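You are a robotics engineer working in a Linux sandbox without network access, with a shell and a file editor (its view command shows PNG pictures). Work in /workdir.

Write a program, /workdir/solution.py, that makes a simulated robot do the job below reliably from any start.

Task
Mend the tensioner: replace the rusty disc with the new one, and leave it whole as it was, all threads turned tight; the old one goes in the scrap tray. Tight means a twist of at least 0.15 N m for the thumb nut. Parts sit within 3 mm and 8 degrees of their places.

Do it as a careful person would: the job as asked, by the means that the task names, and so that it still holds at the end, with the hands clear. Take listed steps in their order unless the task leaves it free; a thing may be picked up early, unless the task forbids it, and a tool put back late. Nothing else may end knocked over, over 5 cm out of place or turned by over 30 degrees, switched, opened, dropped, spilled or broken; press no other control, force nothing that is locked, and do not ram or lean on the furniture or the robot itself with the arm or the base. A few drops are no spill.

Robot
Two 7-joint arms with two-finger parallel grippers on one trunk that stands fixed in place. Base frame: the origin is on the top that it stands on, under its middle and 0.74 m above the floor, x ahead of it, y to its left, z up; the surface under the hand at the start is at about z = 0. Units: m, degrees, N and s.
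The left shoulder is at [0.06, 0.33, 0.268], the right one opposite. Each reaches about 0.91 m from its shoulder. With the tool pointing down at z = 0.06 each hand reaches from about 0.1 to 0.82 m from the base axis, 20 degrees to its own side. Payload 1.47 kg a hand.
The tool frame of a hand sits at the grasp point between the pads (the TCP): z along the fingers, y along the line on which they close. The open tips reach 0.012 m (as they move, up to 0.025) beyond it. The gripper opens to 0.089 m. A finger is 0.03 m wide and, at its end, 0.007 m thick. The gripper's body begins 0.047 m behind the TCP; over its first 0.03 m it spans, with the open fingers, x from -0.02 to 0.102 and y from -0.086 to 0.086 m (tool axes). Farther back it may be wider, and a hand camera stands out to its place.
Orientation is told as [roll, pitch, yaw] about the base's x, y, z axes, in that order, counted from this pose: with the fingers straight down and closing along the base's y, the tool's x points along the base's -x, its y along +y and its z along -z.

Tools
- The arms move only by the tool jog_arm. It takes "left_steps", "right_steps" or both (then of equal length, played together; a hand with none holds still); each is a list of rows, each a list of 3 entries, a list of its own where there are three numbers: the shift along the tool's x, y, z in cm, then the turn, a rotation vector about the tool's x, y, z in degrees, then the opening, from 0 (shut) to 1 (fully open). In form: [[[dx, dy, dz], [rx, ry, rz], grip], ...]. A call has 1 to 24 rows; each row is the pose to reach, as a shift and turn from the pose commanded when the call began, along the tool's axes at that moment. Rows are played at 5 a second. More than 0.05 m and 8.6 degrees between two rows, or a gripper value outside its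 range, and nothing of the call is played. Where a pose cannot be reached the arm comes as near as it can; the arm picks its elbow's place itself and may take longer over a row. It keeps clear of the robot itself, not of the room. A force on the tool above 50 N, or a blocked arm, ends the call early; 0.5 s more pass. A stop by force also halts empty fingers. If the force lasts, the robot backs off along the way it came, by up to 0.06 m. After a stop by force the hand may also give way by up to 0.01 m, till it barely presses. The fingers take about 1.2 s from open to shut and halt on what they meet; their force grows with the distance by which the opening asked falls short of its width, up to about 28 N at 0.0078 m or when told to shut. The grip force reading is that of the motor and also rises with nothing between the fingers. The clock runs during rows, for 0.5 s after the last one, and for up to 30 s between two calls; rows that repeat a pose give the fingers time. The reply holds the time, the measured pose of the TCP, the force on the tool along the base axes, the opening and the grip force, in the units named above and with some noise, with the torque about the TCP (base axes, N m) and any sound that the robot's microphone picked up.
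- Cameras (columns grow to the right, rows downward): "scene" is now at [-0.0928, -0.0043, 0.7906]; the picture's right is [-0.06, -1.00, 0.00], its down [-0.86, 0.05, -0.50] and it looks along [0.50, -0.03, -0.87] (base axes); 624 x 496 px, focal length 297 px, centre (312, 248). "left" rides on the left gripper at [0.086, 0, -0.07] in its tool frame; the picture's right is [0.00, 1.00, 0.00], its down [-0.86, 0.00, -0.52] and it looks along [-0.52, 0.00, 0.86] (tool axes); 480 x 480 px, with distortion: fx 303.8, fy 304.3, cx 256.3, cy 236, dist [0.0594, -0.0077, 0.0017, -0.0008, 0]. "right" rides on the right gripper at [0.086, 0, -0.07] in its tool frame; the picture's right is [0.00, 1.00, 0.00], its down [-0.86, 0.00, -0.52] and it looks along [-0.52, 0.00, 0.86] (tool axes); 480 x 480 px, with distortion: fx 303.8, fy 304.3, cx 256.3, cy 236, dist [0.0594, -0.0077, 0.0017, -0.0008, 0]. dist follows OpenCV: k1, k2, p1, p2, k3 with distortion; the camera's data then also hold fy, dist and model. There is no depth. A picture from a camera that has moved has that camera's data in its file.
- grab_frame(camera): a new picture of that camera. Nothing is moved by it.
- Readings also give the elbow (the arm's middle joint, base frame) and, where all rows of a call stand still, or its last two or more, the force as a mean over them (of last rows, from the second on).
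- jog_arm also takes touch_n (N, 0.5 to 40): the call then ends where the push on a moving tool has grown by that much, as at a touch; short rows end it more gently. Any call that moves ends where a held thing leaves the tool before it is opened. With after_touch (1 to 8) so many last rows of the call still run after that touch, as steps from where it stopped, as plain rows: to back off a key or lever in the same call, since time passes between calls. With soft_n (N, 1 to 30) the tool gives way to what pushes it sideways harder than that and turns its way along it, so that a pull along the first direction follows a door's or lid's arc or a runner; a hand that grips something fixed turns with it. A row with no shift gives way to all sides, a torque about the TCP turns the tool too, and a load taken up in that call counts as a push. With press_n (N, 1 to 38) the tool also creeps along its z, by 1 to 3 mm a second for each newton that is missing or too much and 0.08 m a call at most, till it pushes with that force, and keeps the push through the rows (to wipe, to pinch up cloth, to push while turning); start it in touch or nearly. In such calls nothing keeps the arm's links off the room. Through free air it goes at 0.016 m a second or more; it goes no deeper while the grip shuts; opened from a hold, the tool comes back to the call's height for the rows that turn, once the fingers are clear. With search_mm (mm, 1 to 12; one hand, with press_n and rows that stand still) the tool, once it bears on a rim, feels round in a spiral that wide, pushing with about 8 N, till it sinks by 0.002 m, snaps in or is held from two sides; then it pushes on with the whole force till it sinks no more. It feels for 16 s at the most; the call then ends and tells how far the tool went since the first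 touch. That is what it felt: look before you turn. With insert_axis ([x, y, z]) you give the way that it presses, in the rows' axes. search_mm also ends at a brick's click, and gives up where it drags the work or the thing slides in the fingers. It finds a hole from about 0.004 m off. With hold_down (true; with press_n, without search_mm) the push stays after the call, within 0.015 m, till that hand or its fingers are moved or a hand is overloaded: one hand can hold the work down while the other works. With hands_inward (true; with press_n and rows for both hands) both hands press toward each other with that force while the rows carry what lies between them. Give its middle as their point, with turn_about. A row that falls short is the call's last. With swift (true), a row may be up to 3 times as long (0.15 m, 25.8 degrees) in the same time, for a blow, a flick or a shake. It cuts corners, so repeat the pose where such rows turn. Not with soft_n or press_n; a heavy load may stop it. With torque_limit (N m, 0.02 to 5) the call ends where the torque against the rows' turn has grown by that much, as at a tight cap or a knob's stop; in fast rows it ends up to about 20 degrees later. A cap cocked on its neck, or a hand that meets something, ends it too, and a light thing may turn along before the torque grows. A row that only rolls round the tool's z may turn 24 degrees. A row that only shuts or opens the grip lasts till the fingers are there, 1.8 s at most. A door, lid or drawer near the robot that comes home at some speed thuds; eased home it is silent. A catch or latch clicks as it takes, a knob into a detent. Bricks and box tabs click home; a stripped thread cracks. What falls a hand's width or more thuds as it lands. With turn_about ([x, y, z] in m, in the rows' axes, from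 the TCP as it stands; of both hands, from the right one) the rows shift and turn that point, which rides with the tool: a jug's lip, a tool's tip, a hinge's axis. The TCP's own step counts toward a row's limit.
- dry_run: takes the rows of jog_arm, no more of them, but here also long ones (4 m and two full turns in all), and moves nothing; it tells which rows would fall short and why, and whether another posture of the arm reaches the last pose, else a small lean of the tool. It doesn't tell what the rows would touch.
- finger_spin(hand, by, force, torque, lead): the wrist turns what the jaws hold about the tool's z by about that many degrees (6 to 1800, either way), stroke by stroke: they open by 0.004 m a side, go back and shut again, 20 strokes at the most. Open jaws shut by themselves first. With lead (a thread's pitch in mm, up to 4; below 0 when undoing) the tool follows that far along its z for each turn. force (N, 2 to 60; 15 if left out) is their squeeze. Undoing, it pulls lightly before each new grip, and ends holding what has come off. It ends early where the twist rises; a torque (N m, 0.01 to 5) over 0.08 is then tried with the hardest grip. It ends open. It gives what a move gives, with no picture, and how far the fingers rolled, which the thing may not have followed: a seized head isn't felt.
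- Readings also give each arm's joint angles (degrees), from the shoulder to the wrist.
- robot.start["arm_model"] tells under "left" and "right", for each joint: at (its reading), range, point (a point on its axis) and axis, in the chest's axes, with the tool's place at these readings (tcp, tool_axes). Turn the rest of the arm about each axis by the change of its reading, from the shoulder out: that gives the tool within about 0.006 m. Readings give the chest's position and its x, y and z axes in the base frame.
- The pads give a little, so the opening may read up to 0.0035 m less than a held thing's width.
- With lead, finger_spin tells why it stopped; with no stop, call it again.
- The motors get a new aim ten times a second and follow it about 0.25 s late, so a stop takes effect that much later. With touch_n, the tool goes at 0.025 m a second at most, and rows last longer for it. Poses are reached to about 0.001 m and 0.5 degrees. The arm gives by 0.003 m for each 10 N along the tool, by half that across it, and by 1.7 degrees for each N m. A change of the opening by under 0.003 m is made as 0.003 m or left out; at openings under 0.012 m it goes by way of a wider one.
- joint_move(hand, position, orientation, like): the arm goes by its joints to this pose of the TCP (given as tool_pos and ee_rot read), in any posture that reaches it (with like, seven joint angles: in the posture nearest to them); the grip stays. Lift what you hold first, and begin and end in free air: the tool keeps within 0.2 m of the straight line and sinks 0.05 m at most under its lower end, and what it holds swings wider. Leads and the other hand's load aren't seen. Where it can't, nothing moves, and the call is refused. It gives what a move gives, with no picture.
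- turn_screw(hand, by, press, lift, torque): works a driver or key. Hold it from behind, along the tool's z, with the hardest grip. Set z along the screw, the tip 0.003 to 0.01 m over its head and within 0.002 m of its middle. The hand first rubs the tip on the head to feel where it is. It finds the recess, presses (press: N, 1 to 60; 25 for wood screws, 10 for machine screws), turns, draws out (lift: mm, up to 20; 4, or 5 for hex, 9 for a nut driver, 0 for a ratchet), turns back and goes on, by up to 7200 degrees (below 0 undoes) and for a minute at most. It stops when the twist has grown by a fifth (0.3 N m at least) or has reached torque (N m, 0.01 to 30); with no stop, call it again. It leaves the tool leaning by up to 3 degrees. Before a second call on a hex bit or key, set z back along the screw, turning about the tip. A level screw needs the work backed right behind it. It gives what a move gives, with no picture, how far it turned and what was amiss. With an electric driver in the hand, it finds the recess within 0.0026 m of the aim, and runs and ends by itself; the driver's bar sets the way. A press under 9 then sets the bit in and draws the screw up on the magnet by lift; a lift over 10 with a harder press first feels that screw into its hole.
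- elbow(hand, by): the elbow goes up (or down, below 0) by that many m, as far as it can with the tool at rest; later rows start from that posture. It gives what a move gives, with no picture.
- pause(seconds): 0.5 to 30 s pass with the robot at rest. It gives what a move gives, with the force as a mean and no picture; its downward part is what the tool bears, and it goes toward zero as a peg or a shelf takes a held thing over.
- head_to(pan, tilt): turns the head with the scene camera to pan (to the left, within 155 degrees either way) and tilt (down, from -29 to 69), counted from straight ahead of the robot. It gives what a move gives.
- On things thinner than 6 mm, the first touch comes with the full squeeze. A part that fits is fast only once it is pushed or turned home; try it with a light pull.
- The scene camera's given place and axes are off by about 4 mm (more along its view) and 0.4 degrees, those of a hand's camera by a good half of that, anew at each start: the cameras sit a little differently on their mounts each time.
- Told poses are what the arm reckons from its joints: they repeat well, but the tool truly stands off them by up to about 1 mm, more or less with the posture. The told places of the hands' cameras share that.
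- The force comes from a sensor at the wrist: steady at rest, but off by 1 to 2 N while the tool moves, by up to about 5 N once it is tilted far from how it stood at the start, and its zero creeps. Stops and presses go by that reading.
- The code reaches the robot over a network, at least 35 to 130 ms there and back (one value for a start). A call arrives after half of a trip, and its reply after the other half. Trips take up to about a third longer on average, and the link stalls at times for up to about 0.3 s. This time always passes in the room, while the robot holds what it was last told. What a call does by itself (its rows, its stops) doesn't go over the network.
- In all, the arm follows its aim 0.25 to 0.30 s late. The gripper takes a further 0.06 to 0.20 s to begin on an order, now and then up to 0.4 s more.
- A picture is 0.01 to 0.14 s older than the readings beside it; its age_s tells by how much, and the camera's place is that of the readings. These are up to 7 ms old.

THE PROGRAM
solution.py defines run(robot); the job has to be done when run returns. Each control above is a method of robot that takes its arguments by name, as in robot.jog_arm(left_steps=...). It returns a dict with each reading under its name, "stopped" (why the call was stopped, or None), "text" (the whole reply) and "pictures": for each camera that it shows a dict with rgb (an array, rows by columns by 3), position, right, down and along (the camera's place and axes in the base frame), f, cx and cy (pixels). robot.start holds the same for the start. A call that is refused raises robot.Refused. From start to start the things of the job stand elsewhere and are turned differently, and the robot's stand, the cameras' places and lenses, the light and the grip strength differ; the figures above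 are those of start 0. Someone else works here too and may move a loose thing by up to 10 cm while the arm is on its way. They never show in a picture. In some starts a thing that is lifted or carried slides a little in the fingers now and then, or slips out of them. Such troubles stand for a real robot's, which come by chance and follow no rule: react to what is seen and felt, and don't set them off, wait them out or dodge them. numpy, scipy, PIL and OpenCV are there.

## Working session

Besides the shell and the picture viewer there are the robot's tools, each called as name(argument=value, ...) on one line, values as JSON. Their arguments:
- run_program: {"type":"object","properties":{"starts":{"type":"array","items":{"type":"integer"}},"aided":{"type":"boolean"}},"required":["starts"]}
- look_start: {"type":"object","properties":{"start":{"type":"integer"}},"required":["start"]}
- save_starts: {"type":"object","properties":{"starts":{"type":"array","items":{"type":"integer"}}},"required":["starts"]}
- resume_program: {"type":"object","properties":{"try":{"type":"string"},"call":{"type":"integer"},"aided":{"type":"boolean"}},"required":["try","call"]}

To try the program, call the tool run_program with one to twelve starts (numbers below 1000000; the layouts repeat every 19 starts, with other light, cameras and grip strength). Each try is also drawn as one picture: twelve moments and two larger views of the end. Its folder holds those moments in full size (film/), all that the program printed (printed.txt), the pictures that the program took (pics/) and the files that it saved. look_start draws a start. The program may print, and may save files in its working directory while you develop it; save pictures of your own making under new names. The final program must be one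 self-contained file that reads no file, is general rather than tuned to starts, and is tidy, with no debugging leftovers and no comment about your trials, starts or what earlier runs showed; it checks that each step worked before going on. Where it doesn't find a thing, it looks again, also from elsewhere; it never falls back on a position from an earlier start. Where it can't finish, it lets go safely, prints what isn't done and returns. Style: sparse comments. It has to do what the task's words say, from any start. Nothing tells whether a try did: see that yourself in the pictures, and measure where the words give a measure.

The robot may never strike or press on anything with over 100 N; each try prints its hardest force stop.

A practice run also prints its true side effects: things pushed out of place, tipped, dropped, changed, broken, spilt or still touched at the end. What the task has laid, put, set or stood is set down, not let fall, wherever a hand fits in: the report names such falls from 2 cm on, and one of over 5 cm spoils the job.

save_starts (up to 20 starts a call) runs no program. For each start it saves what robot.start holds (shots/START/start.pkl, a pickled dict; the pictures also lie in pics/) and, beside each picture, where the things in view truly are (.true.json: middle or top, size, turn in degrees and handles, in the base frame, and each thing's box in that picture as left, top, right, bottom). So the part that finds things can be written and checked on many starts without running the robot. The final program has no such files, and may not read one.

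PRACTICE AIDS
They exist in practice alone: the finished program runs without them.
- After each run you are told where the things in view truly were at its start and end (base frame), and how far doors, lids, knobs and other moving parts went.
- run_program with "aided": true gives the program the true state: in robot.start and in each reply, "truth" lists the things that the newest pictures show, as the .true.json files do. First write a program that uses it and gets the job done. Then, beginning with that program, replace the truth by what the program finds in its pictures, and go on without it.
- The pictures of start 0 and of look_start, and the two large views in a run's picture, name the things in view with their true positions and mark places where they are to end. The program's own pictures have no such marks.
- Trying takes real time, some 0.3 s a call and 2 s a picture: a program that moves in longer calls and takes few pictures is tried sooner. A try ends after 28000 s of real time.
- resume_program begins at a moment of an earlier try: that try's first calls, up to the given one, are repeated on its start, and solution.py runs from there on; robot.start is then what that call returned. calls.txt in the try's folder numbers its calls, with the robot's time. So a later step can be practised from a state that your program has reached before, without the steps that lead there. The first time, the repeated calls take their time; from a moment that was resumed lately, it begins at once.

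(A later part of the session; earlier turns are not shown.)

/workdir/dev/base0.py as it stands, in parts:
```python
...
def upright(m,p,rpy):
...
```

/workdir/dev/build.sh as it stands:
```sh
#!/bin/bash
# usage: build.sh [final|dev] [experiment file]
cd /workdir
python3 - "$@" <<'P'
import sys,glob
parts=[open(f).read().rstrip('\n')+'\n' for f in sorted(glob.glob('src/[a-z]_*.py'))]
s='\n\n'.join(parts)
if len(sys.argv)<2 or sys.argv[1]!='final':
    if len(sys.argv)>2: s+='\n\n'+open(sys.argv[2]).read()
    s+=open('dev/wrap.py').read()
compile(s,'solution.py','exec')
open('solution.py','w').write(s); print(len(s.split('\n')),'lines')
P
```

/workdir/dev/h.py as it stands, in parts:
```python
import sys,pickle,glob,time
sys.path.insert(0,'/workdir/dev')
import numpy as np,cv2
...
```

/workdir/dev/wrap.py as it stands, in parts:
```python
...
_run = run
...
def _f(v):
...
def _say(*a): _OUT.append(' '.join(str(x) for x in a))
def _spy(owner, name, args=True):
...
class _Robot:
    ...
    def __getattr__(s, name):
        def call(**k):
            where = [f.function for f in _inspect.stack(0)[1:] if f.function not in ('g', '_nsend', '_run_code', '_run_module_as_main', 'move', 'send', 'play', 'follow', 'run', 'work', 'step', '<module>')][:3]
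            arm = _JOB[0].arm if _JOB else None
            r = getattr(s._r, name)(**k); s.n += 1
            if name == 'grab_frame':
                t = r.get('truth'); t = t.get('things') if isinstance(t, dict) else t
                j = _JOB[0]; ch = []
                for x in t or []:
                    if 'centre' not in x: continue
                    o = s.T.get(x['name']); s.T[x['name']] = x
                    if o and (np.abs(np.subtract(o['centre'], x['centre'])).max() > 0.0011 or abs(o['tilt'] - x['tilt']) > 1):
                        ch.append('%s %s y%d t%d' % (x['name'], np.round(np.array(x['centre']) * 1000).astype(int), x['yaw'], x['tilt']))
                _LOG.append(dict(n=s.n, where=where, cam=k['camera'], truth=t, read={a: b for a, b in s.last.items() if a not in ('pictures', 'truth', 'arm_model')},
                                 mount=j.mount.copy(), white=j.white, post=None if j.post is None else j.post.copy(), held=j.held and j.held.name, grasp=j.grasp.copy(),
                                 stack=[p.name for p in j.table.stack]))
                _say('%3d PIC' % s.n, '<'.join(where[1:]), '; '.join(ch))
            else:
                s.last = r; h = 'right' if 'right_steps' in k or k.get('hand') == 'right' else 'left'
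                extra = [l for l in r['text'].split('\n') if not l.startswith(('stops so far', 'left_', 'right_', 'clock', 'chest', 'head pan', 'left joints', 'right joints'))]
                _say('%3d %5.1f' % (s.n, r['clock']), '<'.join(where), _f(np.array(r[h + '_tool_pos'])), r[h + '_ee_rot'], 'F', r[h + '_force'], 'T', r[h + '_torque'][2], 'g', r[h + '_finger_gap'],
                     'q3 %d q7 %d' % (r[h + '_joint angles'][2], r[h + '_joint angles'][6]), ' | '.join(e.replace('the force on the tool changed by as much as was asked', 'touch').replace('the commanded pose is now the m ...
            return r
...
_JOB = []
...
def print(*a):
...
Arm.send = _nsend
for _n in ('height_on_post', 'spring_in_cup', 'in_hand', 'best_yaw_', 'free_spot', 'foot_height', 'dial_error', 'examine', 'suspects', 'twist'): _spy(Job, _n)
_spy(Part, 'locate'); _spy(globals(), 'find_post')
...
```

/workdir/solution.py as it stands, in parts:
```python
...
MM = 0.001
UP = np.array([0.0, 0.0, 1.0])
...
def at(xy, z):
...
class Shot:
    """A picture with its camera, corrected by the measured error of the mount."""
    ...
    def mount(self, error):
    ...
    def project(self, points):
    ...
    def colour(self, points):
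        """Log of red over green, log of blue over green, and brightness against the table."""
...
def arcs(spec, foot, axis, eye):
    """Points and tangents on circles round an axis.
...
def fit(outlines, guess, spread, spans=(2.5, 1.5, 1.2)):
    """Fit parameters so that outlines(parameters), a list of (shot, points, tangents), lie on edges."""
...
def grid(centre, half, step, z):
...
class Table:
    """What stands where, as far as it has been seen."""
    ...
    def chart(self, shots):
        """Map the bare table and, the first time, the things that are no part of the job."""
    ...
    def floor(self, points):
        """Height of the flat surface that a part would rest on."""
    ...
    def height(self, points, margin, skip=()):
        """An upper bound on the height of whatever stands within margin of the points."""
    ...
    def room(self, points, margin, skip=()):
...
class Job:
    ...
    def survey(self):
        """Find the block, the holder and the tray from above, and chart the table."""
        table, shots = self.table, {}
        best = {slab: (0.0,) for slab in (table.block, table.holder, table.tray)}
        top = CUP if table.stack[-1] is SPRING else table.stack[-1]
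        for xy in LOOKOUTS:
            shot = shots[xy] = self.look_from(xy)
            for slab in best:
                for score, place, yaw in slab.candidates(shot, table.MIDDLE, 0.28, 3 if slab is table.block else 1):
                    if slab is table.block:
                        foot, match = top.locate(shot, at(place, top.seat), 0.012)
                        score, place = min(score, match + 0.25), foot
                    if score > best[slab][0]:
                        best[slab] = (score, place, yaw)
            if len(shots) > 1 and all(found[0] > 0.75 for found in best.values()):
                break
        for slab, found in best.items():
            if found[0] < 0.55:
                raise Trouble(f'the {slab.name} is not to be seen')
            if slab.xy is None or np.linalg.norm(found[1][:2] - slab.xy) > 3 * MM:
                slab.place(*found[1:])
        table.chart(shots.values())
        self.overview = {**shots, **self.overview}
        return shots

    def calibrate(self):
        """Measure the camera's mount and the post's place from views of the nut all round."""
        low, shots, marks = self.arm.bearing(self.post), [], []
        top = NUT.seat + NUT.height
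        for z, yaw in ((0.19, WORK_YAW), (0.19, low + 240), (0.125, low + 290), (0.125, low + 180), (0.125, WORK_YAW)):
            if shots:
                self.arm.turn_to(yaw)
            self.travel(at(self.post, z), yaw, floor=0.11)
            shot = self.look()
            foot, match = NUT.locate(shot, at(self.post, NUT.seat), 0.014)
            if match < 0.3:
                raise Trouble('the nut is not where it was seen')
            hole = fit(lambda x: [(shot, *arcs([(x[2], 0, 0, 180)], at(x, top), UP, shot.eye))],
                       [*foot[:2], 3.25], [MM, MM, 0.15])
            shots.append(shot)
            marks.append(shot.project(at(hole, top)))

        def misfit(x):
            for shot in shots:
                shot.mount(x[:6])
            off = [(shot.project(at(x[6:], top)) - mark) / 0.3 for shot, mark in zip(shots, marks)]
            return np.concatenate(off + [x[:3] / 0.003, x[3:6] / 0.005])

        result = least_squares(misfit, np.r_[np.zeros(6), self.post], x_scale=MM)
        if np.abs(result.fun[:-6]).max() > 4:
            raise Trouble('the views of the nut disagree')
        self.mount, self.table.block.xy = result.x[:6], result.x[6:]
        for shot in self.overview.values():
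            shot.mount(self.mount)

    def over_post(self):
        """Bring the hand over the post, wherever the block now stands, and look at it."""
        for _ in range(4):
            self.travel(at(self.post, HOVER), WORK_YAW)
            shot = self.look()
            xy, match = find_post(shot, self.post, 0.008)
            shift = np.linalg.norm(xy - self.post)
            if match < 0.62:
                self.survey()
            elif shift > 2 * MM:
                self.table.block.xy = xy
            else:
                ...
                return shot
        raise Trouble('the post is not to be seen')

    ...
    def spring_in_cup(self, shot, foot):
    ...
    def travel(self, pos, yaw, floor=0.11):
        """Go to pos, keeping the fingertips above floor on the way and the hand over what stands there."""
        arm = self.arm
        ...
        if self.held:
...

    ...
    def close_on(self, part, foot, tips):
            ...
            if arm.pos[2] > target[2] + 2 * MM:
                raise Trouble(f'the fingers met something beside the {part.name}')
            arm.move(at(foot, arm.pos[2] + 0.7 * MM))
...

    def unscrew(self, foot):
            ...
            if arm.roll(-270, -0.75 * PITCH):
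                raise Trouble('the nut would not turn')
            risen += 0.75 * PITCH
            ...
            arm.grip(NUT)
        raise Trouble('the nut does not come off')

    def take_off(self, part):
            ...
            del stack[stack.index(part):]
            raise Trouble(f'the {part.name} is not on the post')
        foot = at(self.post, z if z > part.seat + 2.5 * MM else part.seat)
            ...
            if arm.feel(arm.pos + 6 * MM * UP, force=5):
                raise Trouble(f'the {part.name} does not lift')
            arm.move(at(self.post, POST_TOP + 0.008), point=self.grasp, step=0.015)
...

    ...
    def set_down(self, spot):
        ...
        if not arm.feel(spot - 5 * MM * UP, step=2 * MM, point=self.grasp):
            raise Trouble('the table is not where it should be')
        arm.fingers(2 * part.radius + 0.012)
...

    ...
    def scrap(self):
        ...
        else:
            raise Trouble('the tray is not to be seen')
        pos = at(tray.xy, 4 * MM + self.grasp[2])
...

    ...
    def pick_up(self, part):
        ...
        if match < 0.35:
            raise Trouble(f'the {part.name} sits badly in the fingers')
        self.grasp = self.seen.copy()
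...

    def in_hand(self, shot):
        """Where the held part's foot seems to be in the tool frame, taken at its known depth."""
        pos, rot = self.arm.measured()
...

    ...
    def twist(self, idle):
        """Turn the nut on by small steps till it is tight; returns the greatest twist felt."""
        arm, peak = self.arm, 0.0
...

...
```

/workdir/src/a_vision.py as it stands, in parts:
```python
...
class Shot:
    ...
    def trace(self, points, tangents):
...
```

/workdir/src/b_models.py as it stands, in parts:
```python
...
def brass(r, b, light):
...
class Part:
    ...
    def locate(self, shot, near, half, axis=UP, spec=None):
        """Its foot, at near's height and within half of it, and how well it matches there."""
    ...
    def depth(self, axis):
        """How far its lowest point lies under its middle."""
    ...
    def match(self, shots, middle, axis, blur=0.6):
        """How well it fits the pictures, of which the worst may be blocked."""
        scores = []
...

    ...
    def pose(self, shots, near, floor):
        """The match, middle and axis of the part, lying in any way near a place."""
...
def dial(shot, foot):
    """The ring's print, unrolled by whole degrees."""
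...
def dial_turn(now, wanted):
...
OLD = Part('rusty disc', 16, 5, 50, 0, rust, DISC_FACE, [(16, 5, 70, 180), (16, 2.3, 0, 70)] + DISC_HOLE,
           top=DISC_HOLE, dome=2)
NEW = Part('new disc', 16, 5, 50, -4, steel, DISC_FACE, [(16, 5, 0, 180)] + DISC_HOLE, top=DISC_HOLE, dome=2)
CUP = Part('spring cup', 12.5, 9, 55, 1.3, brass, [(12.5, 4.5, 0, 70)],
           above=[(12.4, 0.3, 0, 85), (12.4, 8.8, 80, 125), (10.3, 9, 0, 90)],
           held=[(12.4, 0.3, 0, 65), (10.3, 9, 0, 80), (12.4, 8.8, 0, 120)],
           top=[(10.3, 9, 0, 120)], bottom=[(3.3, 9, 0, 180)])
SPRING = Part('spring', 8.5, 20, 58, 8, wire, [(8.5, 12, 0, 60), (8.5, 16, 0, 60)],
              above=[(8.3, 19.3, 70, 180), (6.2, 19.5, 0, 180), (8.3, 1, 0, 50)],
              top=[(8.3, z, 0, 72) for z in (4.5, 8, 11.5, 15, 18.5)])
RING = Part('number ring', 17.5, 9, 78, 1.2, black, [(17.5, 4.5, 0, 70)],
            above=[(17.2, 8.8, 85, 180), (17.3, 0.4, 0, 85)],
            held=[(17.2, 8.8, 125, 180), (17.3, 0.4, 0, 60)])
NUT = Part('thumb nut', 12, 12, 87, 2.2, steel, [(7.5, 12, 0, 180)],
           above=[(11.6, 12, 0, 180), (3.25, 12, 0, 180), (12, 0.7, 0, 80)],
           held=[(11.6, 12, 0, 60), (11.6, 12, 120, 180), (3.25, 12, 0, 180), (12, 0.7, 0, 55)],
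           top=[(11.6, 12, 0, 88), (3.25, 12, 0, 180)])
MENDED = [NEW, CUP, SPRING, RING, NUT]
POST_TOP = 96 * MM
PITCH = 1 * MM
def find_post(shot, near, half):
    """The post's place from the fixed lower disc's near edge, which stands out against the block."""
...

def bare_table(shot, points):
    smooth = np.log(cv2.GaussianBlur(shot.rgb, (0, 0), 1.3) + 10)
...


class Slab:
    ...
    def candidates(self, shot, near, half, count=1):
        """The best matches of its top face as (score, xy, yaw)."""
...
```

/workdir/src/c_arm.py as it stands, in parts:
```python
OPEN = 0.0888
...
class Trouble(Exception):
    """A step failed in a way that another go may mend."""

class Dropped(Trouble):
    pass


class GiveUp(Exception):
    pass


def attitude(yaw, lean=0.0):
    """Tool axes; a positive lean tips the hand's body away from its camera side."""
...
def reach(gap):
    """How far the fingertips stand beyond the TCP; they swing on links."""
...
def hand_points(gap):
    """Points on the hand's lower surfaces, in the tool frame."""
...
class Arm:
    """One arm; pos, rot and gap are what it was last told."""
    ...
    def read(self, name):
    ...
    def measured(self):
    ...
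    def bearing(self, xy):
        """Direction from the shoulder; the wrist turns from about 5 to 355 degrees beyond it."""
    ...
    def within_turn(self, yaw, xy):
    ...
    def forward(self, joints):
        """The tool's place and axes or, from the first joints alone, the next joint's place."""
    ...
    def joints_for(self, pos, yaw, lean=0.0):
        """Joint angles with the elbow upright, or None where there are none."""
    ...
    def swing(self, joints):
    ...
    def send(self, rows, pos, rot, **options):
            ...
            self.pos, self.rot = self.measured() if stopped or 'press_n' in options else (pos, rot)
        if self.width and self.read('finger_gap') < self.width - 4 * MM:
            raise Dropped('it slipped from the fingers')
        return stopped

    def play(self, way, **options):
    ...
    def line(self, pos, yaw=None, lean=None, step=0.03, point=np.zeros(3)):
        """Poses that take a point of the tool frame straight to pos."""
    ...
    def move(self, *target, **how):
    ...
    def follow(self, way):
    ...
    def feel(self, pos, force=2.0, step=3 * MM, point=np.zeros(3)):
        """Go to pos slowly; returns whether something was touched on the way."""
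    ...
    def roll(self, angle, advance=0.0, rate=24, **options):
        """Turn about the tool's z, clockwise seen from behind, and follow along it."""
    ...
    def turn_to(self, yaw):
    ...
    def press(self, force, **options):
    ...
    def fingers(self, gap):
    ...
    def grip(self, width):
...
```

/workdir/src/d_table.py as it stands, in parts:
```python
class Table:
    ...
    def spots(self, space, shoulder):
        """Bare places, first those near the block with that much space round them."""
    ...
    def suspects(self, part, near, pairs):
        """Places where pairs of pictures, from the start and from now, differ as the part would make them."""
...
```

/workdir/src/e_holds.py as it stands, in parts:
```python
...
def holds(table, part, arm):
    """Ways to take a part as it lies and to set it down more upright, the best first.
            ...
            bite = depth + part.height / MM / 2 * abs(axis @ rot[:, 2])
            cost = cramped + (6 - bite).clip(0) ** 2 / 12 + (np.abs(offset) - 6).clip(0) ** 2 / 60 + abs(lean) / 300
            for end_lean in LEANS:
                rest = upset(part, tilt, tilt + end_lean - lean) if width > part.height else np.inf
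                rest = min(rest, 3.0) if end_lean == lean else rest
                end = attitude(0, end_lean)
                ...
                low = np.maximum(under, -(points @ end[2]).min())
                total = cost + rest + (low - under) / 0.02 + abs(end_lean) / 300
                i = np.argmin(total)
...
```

```bash
cd /workdir && cat > dev/sub.py <<'E'
def sub(path, *pairs):
    s=open('/workdir/'+path).read()
    for a,b in pairs:
        assert s.count(a)==1,(path,a,s.count(a))
        s=s.replace(a,b)
    open('/workdir/'+path,'w').write(s)
E
python3 - <<'E'
import sys; sys.path.insert(0,'/workdir/dev')
from sub import sub
sub('src/e_holds.py',
("if width > part.height else np.inf","if width != part.height else np.inf"),
("rest = min(rest, 3.0)","rest = min(rest, 6.0)"),
("cramped + (6 - bite).clip(0) ** 2 / 12 + (np.abs(offset) - 6).clip(0) ** 2 / 60 + abs(lean) / 300","cramped + (8 - bite).clip(0) ** 2 / 30 + (np.abs(offset) - 6).clip(0) ** 2 / 60 + (lean / 110) ** 2"),
("abs(end_lean) / 300","(end_lean / 110) ** 2"))
E
cat > src/f_job.py <<'E'
WORK_YAW = 20.0
HOVER = 0.135
TIGHT = 0.24
LOOKOUTS = [(0.34, 0.02), (0.23, 0.05), (0.30, -0.14), (0.30, 0.20)]


class Job:
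    def __init__(self, robot):
        self.robot = robot
        self.arm = Arm(robot, 'left')
        self.table = Table()
        self.mount, self.white = np.zeros(6), None
        self.overview, self.dial = None, None
        self.held, self.grasp = None, np.zeros(3)  # the held part's foot in the tool frame
        self.last_seen, self.failed = {}, []
        self.scrapped = self.tight = self.askew = False

    @property
    def post(self):
        return self.table.block.xy

    # Looking

    def look(self):
        pic = self.robot.grab_frame(camera='left')['pictures']['left']
        if self.white is None:
            pixels = pic['rgb'][:260].reshape(-1, 3) + 4.0
            self.white = np.median(pixels / pixels.mean(1, keepdims=True), 0)
        return Shot(pic, self.mount, self.white, float(self.arm.read('finger_gap')))

    def look_from(self, xy):
        self.travel(at(xy, 0.30), max(0.0, self.arm.bearing(xy) + 15))
        return self.look()

    def survey(self):
        """Find the block, the holder and the tray from above, and chart the table."""
        table = self.table
        shots = [self.look_from(xy) for xy in LOOKOUTS]
        top = CUP if table.stack[-1] is SPRING else table.stack[-1]
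        for slab in (table.block, table.holder, table.tray):
            found = []
            for shot in shots:
                for score, place, yaw in slab.candidates(shot, table.MIDDLE, 0.28, 3 if slab is table.block else 1):
                    if slab is table.block:
                        place, match = top.locate(shot, at(place, top.seat), 0.012)
                        score = min(score, match + 0.25)
                    found.append((score, place[:2], yaw))
            score, place, yaw = max(found, key=lambda f: f[0])
            if score < 0.55 and slab.xy is None:
                raise Trouble(f'the {slab.name} is not to be seen')
            if score >= 0.55 and (slab.xy is None or np.linalg.norm(place - slab.xy) > 4 * MM):
                slab.place(place, yaw)
        table.chart(shots)
        self.overview = self.overview or shots
        return shots

    def calibrate(self):
        """Measure the camera's mount and the post's place from views of the nut all round."""
        low, shots, marks = self.arm.bearing(self.post), [], []
        top = NUT.seat + NUT.height
        for z, yaw in ((0.19, WORK_YAW), (0.19, low + 240), (0.125, low + 290), (0.125, low + 180), (0.125, WORK_YAW)):
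            if shots:
                self.arm.turn_to(yaw)
            self.travel(at(self.post, z), yaw)
            shot = self.look()
            foot, match = NUT.locate(shot, at(self.post, NUT.seat), 0.014)
            if match < 0.3:
                raise Trouble('the nut is not where it was seen')
            hole = fit(lambda x: [(shot, *arcs([(x[2], 0, 0, 180)], at(x, top), UP, shot.eye))],
                       [*foot[:2], 3.25], [MM, MM, 0.15])
            shots.append(shot)
            marks.append(shot.project(at(hole, top)))

        def misfit(x):
            for shot in shots:
                shot.mount(x[:6])
            off = [(shot.project(at(x[6:], top)) - mark) / 0.3 for shot, mark in zip(shots, marks)]
            return np.concatenate(off + [x[:3] / 0.003, x[3:6] / 0.005])

        result = least_squares(misfit, np.r_[np.zeros(6), self.post], x_scale=MM)
        if np.abs(result.fun[:-6]).max() > 4:
            raise Trouble('the views of the nut disagree')
        self.mount, self.table.block.xy = result.x[:6], result.x[6:]
        for shot in self.overview:
            shot.mount(self.mount)

    def over_post(self, yaw=WORK_YAW):
        """Bring the hand over the post, wherever the block now stands, and look at it."""
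        for _ in range(4):
            self.travel(at(self.post, HOVER), self.arm.within_turn(yaw, self.post))
            shot = self.look()
            xy, match = find_post(shot, self.post, 0.008)
            shift = np.linalg.norm(xy - self.post)
            if match < 0.62:
                self.survey()
            elif shift > 2 * MM:
                self.table.block.xy = xy
            else:
                self.table.block.xy = xy if shift > MM else (self.post + xy) / 2
                return shot
        raise Trouble('the post is not to be seen')

    def on_post(self, part):
        """The height of a part's foot on the post, or None if it is not there, and the picture."""
        for yaw in (WORK_YAW, WORK_YAW + 70):
            shot = self.over_post(yaw)
            feet = np.array([at(self.post + (dx, dy), z) for z in np.arange(part.seat - 2 * MM, POST_TOP + MM, 0.4 * MM)
                             for dx in (-0.4 * MM, 0, 0.4 * MM) for dy in (-0.6 * MM, 0, 0.6 * MM)])
            if part is SPRING:
                return (part.seat if spring_in_cup(shot, at(self.post, CUP.seat)) else None), shot
            scores = part.score(shot, feet)
            if scores.max() > 0.42:
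                return feet[np.argmax(scores), 2], shot
        return None, shot

    def check_post(self, part):
        """Enter a part in the stack if it is seen on the post."""
        z, shot = self.on_post(part)
        if z is not None:
            self.table.stack.append(part)
            self.askew = z > part.seat + 4 * MM
            if part is CUP and spring_in_cup(shot, at(self.post, z)):
                self.table.stack.append(SPRING)
                self.table.loose.pop(SPRING, None)

    def examine(self, part, xy):
        """Look at a place from four sides; returns whether the part lies there."""
        shots, table = [], self.table
        for yaw in self.arm.bearing(xy) + np.array([35, 125, 215, 305]):
            stand = xy[:2] + 0.02 * attitude(yaw)[:2, 0]
            self.travel(at(stand, max(self.headroom(stand, yaw), 0.06)), yaw, floor=0.03)
            shots.append(self.look())
        for other in (part, SPRING) if part is CUP else (part,):
            match, middle, axis = other.pose(shots, xy, table.floor)
            if match < 0.52:
                break
            if other is not part and np.linalg.norm(np.cross(table.loose[CUP][1], middle - table.loose[CUP][0])) < 5 * MM:
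                break
            table.loose[other] = (middle, axis)
        return part in table.loose

    def seek(self, part):
        """Find out where and how a part lies, first near where it was last seen."""
        table = self.table
        near = table.loose.pop(part)[0] if part in table.loose else self.last_seen.get(part, self.last_seen[CUP])
        self.arm.fingers(OPEN)
        if not self.examine(part, near):
            places = table.suspects(part, near, list(zip(self.overview, self.survey())))
            places = [table.holder.xy] * (part is NEW) + places
            if not any(self.examine(part, xy) for xy in places):
                self.last_seen[part] = near
                raise Lost(f'the {part.name} is not to be found')
        self.last_seen[part] = table.loose[part][0]

    def refind(self, part, shot, half):
        """Check on a part that stands upright."""
        middle = self.table.loose.pop(part)[0]
        foot, match = part.locate(shot, middle - UP * part.height / 2, half)
        self.last_seen[part] = middle
        if match > 0.5:
            self.table.loose[part] = (foot + UP * part.height / 2, UP)
        return match > 0.5

    def in_hand(self, shot):
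        """Where the held part's foot seems to be in the tool frame, taken at its known depth."""
        pos, rot = self.arm.measured()
        foot, match = self.held.locate(shot, pos + rot @ self.grasp, 6 * MM, -rot[:, 2], self.held.held)
        return rot.T @ (foot - pos), match

    # Moving

    def headroom(self, xy, yaw, lean=0.0):
        """The lowest safe height of the TCP over a place."""
        points = hand_points(float(self.arm.read('finger_gap')))
        if self.held:
            points = np.vstack([points, arcs([(self.held.radius / MM, 0, 0, 180)], self.grasp, -UP, np.ones(3))[0]])
        return 0.008 - self.table.room(at(xy, 0) + points @ attitude(yaw, lean).T, 0.012, [self.held])

    def travel(self, pos, yaw, lean=0.0, floor=0.11):
        """Go to pos, keeping the fingertips above floor on the way and the hand over what stands there."""
        arm = self.arm
        start, end = np.r_[arm.pos, arm.yaw, arm.lean], np.r_[pos, yaw, lean]
        if np.linalg.norm(pos[:2] - arm.pos[:2]) < 4 * MM and np.abs(end - start)[3:].max() < 3:
            if np.linalg.norm(pos - arm.pos) > 0.3 * MM:
                arm.move(pos, yaw, lean)
            return
        states = np.linspace(start, end, len(arm.line(pos, yaw, lean, step=0.015 if self.held else 0.03)) + 1)
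        need = np.maximum(states[:, 2], floor + 0.025)
        if self.table.wall is not None:
            need = np.maximum(need, [self.headroom(s[:2], *s[3:]) for s in states])
        need = np.maximum(need, np.maximum(np.r_[need[1:], 0], np.r_[0, need[:-1]]) - 0.008)
        states[:, 2] = np.minimum(np.maximum.accumulate(need), np.maximum.accumulate(need[::-1])[::-1])
        path, last = [], arm.pos
        for state in [*states, end]:
            n = max(int(np.ceil(np.linalg.norm(state[:3] - last) / (0.02 if self.held else 0.04))), 1)
            path += [(last + (state[:3] - last) * (i + 1) / n, attitude(*state[3:])) for i in range(n)]
            last = state[:3]
        arm.follow(path)

    def lean_over(self, pos, yaw, lean):
        """Stand at a lean just over pos, coming upright from above."""
        self.travel(at(pos, max(self.headroom(pos, yaw), pos[2] + 0.04)), yaw, floor=0.04)
        self.travel(pos + 0.04 * UP, yaw, lean, floor=0.04)

    def straighten(self):
        arm = self.arm
        self.travel(at(arm.pos, max(self.headroom(arm.pos, arm.yaw), arm.pos[2], 0.07)), arm.yaw, floor=0.04)

    def best_yaw(self, part, pos, gap):
        """The hand's turn, nearest the usual one, that leaves it room at pos, and by what margin."""
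        low = self.arm.bearing(pos)
        yaws = sorted((y for y in WORK_YAW + np.arange(-90, 340, 10) if low + 20 < y < low + 335),
                      key=lambda y: abs(y - WORK_YAW) + 1000 * self.tried(part, y, 0))
        for margin in (0.012, 0.007, 0.003):
            rooms = self.table.room(np.array([pos + hand_points(gap) @ attitude(y).T for y in yaws]), margin, [part])
            if rooms.max() > -MM:
                return yaws[np.argmax(rooms > -MM)], margin
        return yaws[np.argmax(rooms)], 0.0

    def tried(self, part, yaw, lean):
        return sum(p is part and abs(y - yaw) < 35 and abs(a - lean) < 15 for p, y, a in self.failed)

    def can_lean(self, pos, yaw, lean):
        """Whether the arm takes this pose with its wrist clear of the leaflet and of the trunk."""
        joints = self.arm.joints_for(pos, yaw, lean)
        if joints is None:
            return False
        wrist = self.arm.forward(joints[:4])[0]
        trunk = min(np.linalg.norm(wrist[:2] - xy) for xy in (self.arm.shoulder * (1, s) for s in (-1, 0, 1)))
        return self.table.room(wrist[None], 0.07) > 0.05 and trunk > 0.16

    # Taking and leaving parts

    def close_on(self, part, target, width):
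        """Lower the open fingers round a part till the TCP is at target, and grip."""
        arm = self.arm
        self.failed.append((part, arm.yaw, arm.lean))
        if arm.feel(target, step=4 * MM):
            if arm.pos[2] > target[2] + 2 * MM:
                raise Trouble(f'the fingers met something beside the {part.name}')
            arm.move(at(target, arm.pos[2] + 0.7 * MM))
        arm.grip(width)
        self.failed.pop()

    def take(self, part, foot, tips):
        """Grip an upright part from above, with the fingertips at a height."""
        self.close_on(part, at(foot, tips + reach(2 * part.radius)), 2 * part.radius)
        pos, rot = self.arm.measured()
        self.held, self.grasp = part, rot.T @ (foot - pos) * (1, 0, 1)

    def release(self):
        arm = self.arm
        arm.fingers(float(arm.read('finger_gap')) + 0.012)
        self.held = None

    def unscrew(self, foot):
        arm = self.arm
        start = arm.bearing(self.post) + 40
        arm.turn_to(start)
        self.take(NUT, foot, foot[2] + NUT.tips)
        risen = foot[2] - NUT.seat
        for _ in range(18):
            if arm.roll(-270, -0.75 * PITCH):
                raise Trouble('the nut would not turn')
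            risen += 0.75 * PITCH
            here = at(self.post, arm.pos[2])
            if risen > 4.5 * MM:
                if not arm.feel(here + 4 * MM * UP, force=4, step=2 * MM):
                    arm.move(at(self.post, HOVER))
                    arm.turn_to(WORK_YAW)
                    return
                arm.move(here)
            arm.fingers(2 * NUT.radius + 0.008)
            arm.turn_to(start)
            arm.grip(2 * NUT.radius)
        raise Trouble('the nut does not come off')

    def take_off(self, part):
        arm, stack = self.arm, self.table.stack
        arm.fingers(2 * part.radius + 0.014)
        z, shot = self.on_post(part)
        self.last_seen[part] = self.post
        if z is not None:
            foot = at(self.post, z if z > part.seat + 2.5 * MM else part.seat)
            if part is RING and self.dial is None:
                self.dial = dial(shot, part.locate(shot, foot, 1.5 * MM)[0])
            if part is NUT:
                self.tight = False
                self.unscrew(foot)
            else:
                self.take(part, foot, max(foot[2] + part.tips, OLD.seat))
                if arm.feel(at(self.post, max(POST_TOP, z) + 0.008), force=6, step=5 * MM, point=self.grasp):
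                    raise Trouble(f'the {part.name} does not lift')
        del stack[stack.index(part):]
        self.askew = False
        if z is None:
            raise Trouble(f'the {part.name} is not on the post')

    def lower(self, end):
        """Lower the TCP towards end till what it holds meets the table."""
        arm = self.arm
        touched = arm.feel(end + 7 * MM * UP, step=5 * MM) or arm.feel(end - 5 * MM * UP, step=1.2 * MM)
        if not touched and not arm.feel(end - 0.02 * UP, step=1.2 * MM):
            raise Trouble('the table is not where it should be')

    def set_down(self, spot):
        arm, part = self.arm, self.held
        self.lower(spot - arm.rot @ self.grasp)
        self.release()
        self.table.loose[part] = (spot + UP * part.height / 2, UP)
        arm.move(at(arm.pos, spot[2] + 0.06))
        return self.refind(part, self.look(), 0.012)

    def park(self):
        part, table = self.held, self.table
        for _ in range(4):
            lift = UP * (part.tips + reach(2 * part.radius))
            spot = next((spot for spot in table.spots(0.046, self.arm.shoulder) if table.room(
                spot + lift + hand_points(2 * part.radius + 0.014) @ attitude(WORK_YAW).T, 0.012) > -MM), None)
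            if spot is not None:
                self.travel(at(spot, 0.035) - attitude(WORK_YAW) @ self.grasp, WORK_YAW, floor=0.035)
                if bare_table(self.look(), grid(spot, 0.016, 0.004, 0)).mean() > 0.6:
                    return self.set_down(spot)
            self.survey()
        raise Trouble('there is no bare place on the table')

    def find_tray(self):
        tray = self.table.tray
        for _ in range(4):
            self.travel(at(tray.xy, HOVER), WORK_YAW, floor=0.035)
            shot = self.look()
            match, xy, yaw = tray.candidates(shot, tray.xy, 0.02)[0]
            if match > 0.6 and np.linalg.norm(xy - tray.xy) < 0.01:
                tray.place(xy, yaw)
                return shot
            self.survey()
        raise Trouble('the tray is not to be seen')

    def scrap(self):
        self.find_tray()
        spot = at(self.table.tray.xy, 4 * MM)
        pos = spot + UP * self.grasp[2]
        self.travel(pos + 0.025 * UP, self.best_yaw(OLD, pos, 0.044)[0], floor=0.035)
        self.scrapped = self.set_down(spot)

    def turning_place(self, part, hold):
        """A bare place and a turn of the hand at which it can set a part down leaning."""
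        points = hand_points(hold.width + 0.012)
        for margin in (0.025, 0.01):
            for spot in self.table.spots(0.07, self.arm.shoulder)[::2]:
                for turn in (90, 270, 60, 120, 240, 300, 30, 330, 150, 210):
                    yaw = self.arm.bearing(spot) + turn
                    rot = attitude(yaw, hold.end_lean)
                    pos = at(spot - rot @ hold.local, hold.low)
                    if (self.table.room(pos + points @ rot.T, margin) > -MM and not self.tried(part, yaw, hold.end_lean)
                            and all(self.can_lean(pos + UP * z, yaw, hold.end_lean) for z in (0, 0.05))):
                        return spot, pos, yaw
        raise Trouble(f'there is no room to turn the {part.name}')

    def rehandle(self, part):
        """Take a part as it lies and set it down in a free place, upright or nearer so."""
        arm, table = self.arm, self.table
        options = sorted(holds(table, part, arm), key=lambda h: h.cost + 0.8 * self.tried(part, h.yaw, h.lean))
        hold = next((h for h in options if self.can_lean(h.pos, h.yaw, h.lean)), None)
        if hold is None:
            raise Lost(f'the {part.name} lies where the hand cannot take it')
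        arm.fingers(hold.width + 0.012)
        self.lean_over(hold.pos, hold.yaw, hold.lean)
        self.close_on(part, hold.pos, hold.width)
        del table.loose[part]
        self.held, self.grasp = part, hold.local + UP * part.radius
        arm.move(arm.pos + 0.03 * UP, step=0.008)
        self.straighten()
        spot, pos, yaw = self.turning_place(part, hold)
        self.failed.append((part, yaw, hold.end_lean))
        self.lean_over(pos, yaw, hold.end_lean)
        self.lower(pos)
        self.failed.pop()
        self.release()
        self.last_seen[part] = spot
        arm.move(arm.pos + 0.04 * UP)
        self.straighten()

    def approach(self, part):
        """Stand over a part if it is upright with room round it; returns its foot, the tips' height and a picture."""
        table, gap = self.table, 2 * part.radius + 0.014
        while part in table.loose and table.loose[part][1][2] > 0.995:
            foot = table.loose[part][0] - UP * part.height / 2
            tips = max(foot[2] + part.tips, table.floor(foot) + 0.6 * MM)
            yaw, margin = self.best_yaw(part, at(foot, tips + reach(gap)), gap)
            if not margin:
                break
            self.arm.fingers(gap)
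            self.travel(at(foot, max(foot[2] + part.height, 0.026) + 0.032), yaw)
            shot = self.look()
            if self.refind(part, shot, 0.015) and np.linalg.norm((table.loose[part][0] - foot)[:2]) < 3 * MM:
                return at(table.loose[part][0], foot[2]), tips, shot
        return None

    def pick_up(self, part):
        """Take a part upright; returns the turn of the hand to fit it at and where it shows in the fingers."""
        arm, table = self.arm, self.table
        ready = self.approach(part)
        if not ready:
            self.seek(part)
            ready = self.approach(part)
        if not ready:
            if part not in table.loose:
                self.seek(part)
            self.rehandle(part)
            return None
        foot, tips, shot = ready
        yaw = arm.yaw + dial_turn(dial(shot, foot), self.dial) if part is RING else WORK_YAW
        arm.move(at(foot, arm.pos[2]))
        self.take(part, foot, tips)
        del table.loose[part]
        seen, match = self.in_hand(self.look())
        if match < 0.35:
            raise Trouble(f'the {part.name} sits badly in the fingers')
        self.grasp = seen
        arm.move(arm.pos + 0.02 * UP, step=0.008)
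        return yaw

    def foot(self):
        pos, rot = self.arm.measured()
        return pos + rot @ self.grasp

    def put_on(self, part, yaw):
        arm = self.arm
        self.travel(at(self.post, HOVER), WORK_YAW, floor=0.035)
        seen, _ = self.in_hand(self.over_post())
        # A part that has slid down the fingers seems shifted along the tool's x.
        slide = seen[0] - self.grasp[0]
        self.grasp = seen if slide < 0.8 * MM else self.grasp + slide * UP
        arm.turn_to(arm.bearing(self.post) + 310 if part is NUT else arm.within_turn(yaw, self.post))
        arm.move(at(self.post, POST_TOP + 3 * MM), point=self.grasp, step=0.01)
        end = POST_TOP - 8 * MM if part is NUT else part.seat - 2 * MM
        way = arm.line(at(self.post, POST_TOP - 4 * MM), step=1.6 * MM, point=self.grasp)
        way += [(way[-1][0] - UP * d, arm.rot) for d in np.linspace(0, POST_TOP - 4 * MM - end, 13)[1:]]
        arm.play(way, touch_n=2.0)
        limit = POST_TOP - 1.5 * MM if part is NUT else part.seat + 6 * MM
        if self.foot()[2] > limit:
            arm.press(6, search_mm=3)
        if self.foot()[2] > POST_TOP - 1.5 * MM or part is NUT and not self.start_thread():
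            arm.move(at(arm.pos, HOVER), step=0.01)
            raise Trouble(f'the {part.name} does not go on the post')
        self.release()
        if part is NUT:
            self.table.stack.append(NUT)
            return self.run_down()
        arm.move(at(arm.pos, HOVER))
        self.last_seen[part] = self.post
        self.check_post(part)

    def start_thread(self):
        """Turn the nut on the post till a light pull no longer lifts it."""
        arm = self.arm
        start = arm.yaw
        for attempt in range(3):
            if attempt:
                arm.feel(arm.pos - 6 * MM * UP, step=1.5 * MM)
                arm.fingers(2 * NUT.radius + 0.008)
                arm.turn_to(start)
                arm.grip(2 * NUT.radius)
            arm.follow(arm.line(at(self.post, self.foot()[2] - 1.2 * PITCH), start - 270, point=self.grasp))
            here = arm.pos
            if arm.feel(here + 3 * MM * UP, force=3, step=1.5 * MM):
                arm.move(here)
                return True
        return False

    def run_down(self):
        """Screw the nut home, stroke by stroke; the open fingers are round it."""
        arm = self.arm
        start, z = arm.bearing(self.post) + 310, arm.pos[2]
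        for _ in range(14):
            arm.turn_to(start)
            arm.move(at(self.post, z), start, 0)
            idle = arm.read('torque')[2]
            arm.grip(2 * NUT.radius)
            stopped = arm.roll(270, 0.75 * PITCH, rate=12, torque_limit=0.09)
            self.tight = (stopped or arm.read('torque')[2] - idle > 0.07) and self.twist(idle) > TIGHT - 0.05
            z = max(z - (start - arm.yaw) / 360 * PITCH, NUT.seat + NUT.tips + reach(2 * NUT.radius) + MM)
            arm.fingers(2 * NUT.radius + 0.008)
            if self.tight:
                break
        arm.fingers(0.04)
        arm.move(at(arm.pos, HOVER))
        arm.turn_to(WORK_YAW)

    def twist(self, idle):
        """Turn the nut on by small steps till it is tight; returns the greatest twist felt."""
        arm, peak = self.arm, 0.0
        for i in range(12):
            if arm.yaw < arm.bearing(arm.pos) + 16:
                break
            arm.roll(4)
            torque = arm.read('torque')[2] - idle
            peak = max(peak, torque)
            if peak > TIGHT or torque < peak - 0.06 or (i > 2 and peak < 0.06):
                break
        return peak

    def check_nut(self):
        """Returns whether the nut is home and tight; if not, sees to it that it will be."""
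        z, _ = self.on_post(NUT)
        if z is None:
            self.table.stack.pop()
            self.last_seen[NUT] = self.post
        elif z > NUT.seat + 3 * MM:
            self.askew = True
        elif not self.tight:
            self.arm.fingers(2 * NUT.radius + 0.012)
            self.arm.feel(at(self.post, z + NUT.tips + reach(2 * NUT.radius) + MM))
            self.run_down()
        else:
            return True
        return False

    def check_scrap(self):
        """Returns whether the rusty disc lies in the tray."""
        shot = self.find_tray()
        self.table.loose[OLD] = (at(self.table.tray.xy, 4 * MM + OLD.height / 2), UP)
        self.scrapped = self.refind(OLD, shot, 0.025)
        return self.scrapped

    # The job

    def prepare(self):
        Arm(self.robot, 'right').swing([0, -30, 0, 112, 0, 98, -140])
        self.arm.swing(self.arm.joints_for(at(LOOKOUTS[0], 0.30), 0))
        self.survey()
        self.calibrate()
        self.table.loose[NEW] = (at(self.table.holder.xy, 0.016 + NEW.height / 2), UP)

    def step(self):
        """Do the next thing that is due; returns True when all is done."""
        fitted = self.table.stack[1:]
        if not self.mount.any():
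            self.prepare()
        elif self.askew or fitted != MENDED[:len(fitted)]:
            part = CUP if fitted[-1] is SPRING else fitted[-1]
            self.take_off(part)
            self.scrap() if part is OLD else self.park()
        elif not self.scrapped:
            if self.pick_up(OLD) is not None:
                self.scrap()
        elif len(fitted) < len(MENDED):
            yaw = self.pick_up(MENDED[len(fitted)])
            if yaw is not None:
                self.put_on(MENDED[len(fitted)], yaw)
        else:
            return self.check_nut() and self.check_scrap()
        return False

    def regroup(self):
        """Leave what is held where it is safe, and bring the empty hand up."""
        arm, part, table = self.arm, self.held, self.table
        foot = self.foot()
        by_post = part is not None and np.linalg.norm(foot[:2] - self.post) < 0.02
        if part:
            self.last_seen[part] = foot
        if part and arm.width and not (by_post and foot[2] < POST_TOP - MM):
            if foot[2] > table.floor(foot) + 0.02:
                self.straighten()
                return self.park()
            arm.feel(arm.pos - 0.03 * UP, step=2 * MM)
        arm.fingers(max(float(arm.read('finger_gap')), 2 * part.radius if part else 0) + 0.012)
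        self.held = None
        arm.move(at(arm.pos, max(arm.pos[2] + 0.02, HOVER)))
        self.straighten()
        if abs(arm.read('joint angles')[2]) > 40:
            arm.move(at(arm.pos, 0.28))
            arm.swing(arm.joints_for(at(LOOKOUTS[1], 0.30), 0))
        if by_post and part not in table.stack:
            self.check_post(part)

    def work(self):
        """Returns why the job is not done, or None."""
        why, lost, muddled = 'it took too many tries', 0, False
        for _ in range(45):
            try:
                if muddled:
                    self.regroup()
                    muddled = False
                if self.step():
                    return None
            except (Trouble, self.robot.Refused) as trouble:
                why, lost, muddled = trouble, lost + isinstance(trouble, Lost), True
                if lost > 2:
                    break
        return why

    def withdraw(self):
        try:
            if self.held or self.arm.width:
                self.regroup()
            self.travel(at(LOOKOUTS[0], 0.30), 0)
        except (Trouble, self.robot.Refused):
            if self.held:
                self.arm.feel(self.arm.pos - 0.3 * UP, step=4 * MM)
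            self.release()
            self.arm.play(self.arm.line(self.arm.pos + 0.1 * UP))

    def undone(self):
        fitted = self.table.stack[1:]
        wrong = [] if self.scrapped else ['the rusty disc is not in the scrap tray']
        wrong += [f'the {part.name} is not fitted' for part in MENDED if part not in fitted]
        return wrong + ([] if self.tight else ['the thumb nut has not been tightened'])


def run(robot):
    job = Job(robot)
    why = job.work()
    job.withdraw()
    if why:
        print(f'Not done ({why}):', '; '.join(job.undone()))
E
python3 - <<'E'
import sys; sys.path.insert(0,'/workdir/dev')
from sub import sub
sub('src/c_arm.py',
("""class Dropped(Trouble):
    pass


class GiveUp(Exception):
    pass
""","""class Lost(Trouble):
    \"\"\"A part is out of sight or out of reach.\"\"\"
"""),
("            raise Dropped('it slipped from the fingers')","            self.width = None\n            raise Trouble('the part slipped from the fingers')"))
sub('src/b_models.py',
("def bare_table(","""def spring_in_cup(shot, foot):
    coils = arcs([(8.3, 15, 0, 60), (8.3, 19, 0, 60)], foot, UP, shot.eye)[0]
    return brass(*shot.colour(coils)).mean() < 0.2


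def bare_table("""))
sub('src/f_job.py',("""\"\"\"Take a part upright; returns the turn of the hand to fit it at and where it shows in the fingers.\"\"\"""","""\"\"\"Returns the hand's turn at which to fit the part, or None if it had to be stood up first.\"\"\""""))
sub('dev/wrap.py',
("for _n in ('height_on_post', 'spring_in_cup', 'in_hand', 'best_yaw_', 'free_spot', 'foot_height', 'dial_error', 'examine', 'suspects', 'twist'): _spy(Job, _n)",
 "for _n in ('on_post', 'in_hand', 'turning_place', 'twist'): _spy(Job, _n)\n_spy(Part, 'pose'); _spy(Table, 'suspects'); _spy(globals(), 'dial_turn'); _spy(globals(), 'spring_in_cup')\n_close = Job.close_on\ndef _nclose(s, p, t, w):\n    _say('      = close_on', p.name, _f(t), 'yaw %d lean %d w %d' % (s.arm.yaw, s.arm.lean, w * 1000)); return _close(s, p, t, w)\nJob.close_on = _nclose"),
("'_nsend', ","'_nsend', '_nclose', "))
E
dev/build.sh dev; python3 -m pyflakes solution.py 2>&1 | head
```

```text
1463 lines
python3.13: No module named pyflakes
```

```bash
cd /workdir && cat > dev/x_slip.py <<'E'
_P_DROP, _P_TILT, _ONLY, _MAX = 0.45, 0.6, None, 3
def experiment(robot):
    rng = np.random.default_rng(int(abs(robot.start['left_tool_pos'][0]) * 1e4) + int(robot.start['pictures']['left']['rgb'].sum()) % 9973)
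    follow, decided, count = Arm.follow, {}, [0]
    def nfollow(arm, way):
        job = _JOB[0]; names = [f.function for f in _inspect.stack(0)]
        if job.held and names[1] == 'travel' and 'rehandle' not in names and 'regroup' not in names and np.linalg.norm(way[-1][0][:2] - arm.pos[:2]) > 0.04:
            key = (job.held, 'put_on' in names)
            if key not in decided and count[0] < _MAX and (_ONLY is None or job.held.name in _ONLY):
                decided[key] = True
                if rng.random() < _P_DROP:
                    count[0] += 1
                    arm.play(way[:rng.integers(1, len(way))])
                    tilt = rng.random() < _P_TILT
                    if tilt:
                        yaw = arm.bearing(arm.pos) + rng.uniform(70, 110)
                        arm.move(at(arm.pos, max(arm.pos[2], 0.145 if np.linalg.norm(arm.pos[:2] - job.post) < 0.12 else 0.1)))
                        arm.move(arm.pos, yaw); arm.move(arm.pos, yaw, rng.uniform(25, 60))
                    print('DROP', job.held.name, 'tilted' * tilt, _f(arm.pos - at(job.post, 0)))
                    w, g = arm.width, arm.gap
                    arm.fingers(w + 0.006); arm.fingers(g); arm.width = w
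                    arm.play([(arm.pos, arm.rot)])
        return follow(arm, way)
    Arm.follow = nfollow
    _run(robot)
E
cat > dev/tr.sh <<'E'
#!/bin/bash
# condensed trace: usage tr.sh RUN START [from to]
f=/workdir/runs/$1_start$2/trace.txt
if [ -n "$3" ]; then awk -v a=$3 -v b=$4 '$1+0>0{n=$1+0} n>=a&&n<=b' $f | cut -c1-210; else awk '$1+0>0{n=$1+0} /!!!|= pose|= suspects|= turning|= dial/||(/= close_on/&&!/lean -?0 /){print n, $0}' $f | sed 's/  */ /g' | cut -c1-170; fi
E
chmod +x dev/tr.sh; dev/build.sh dev dev/x_slip.py
```

```text
1490 lines
```

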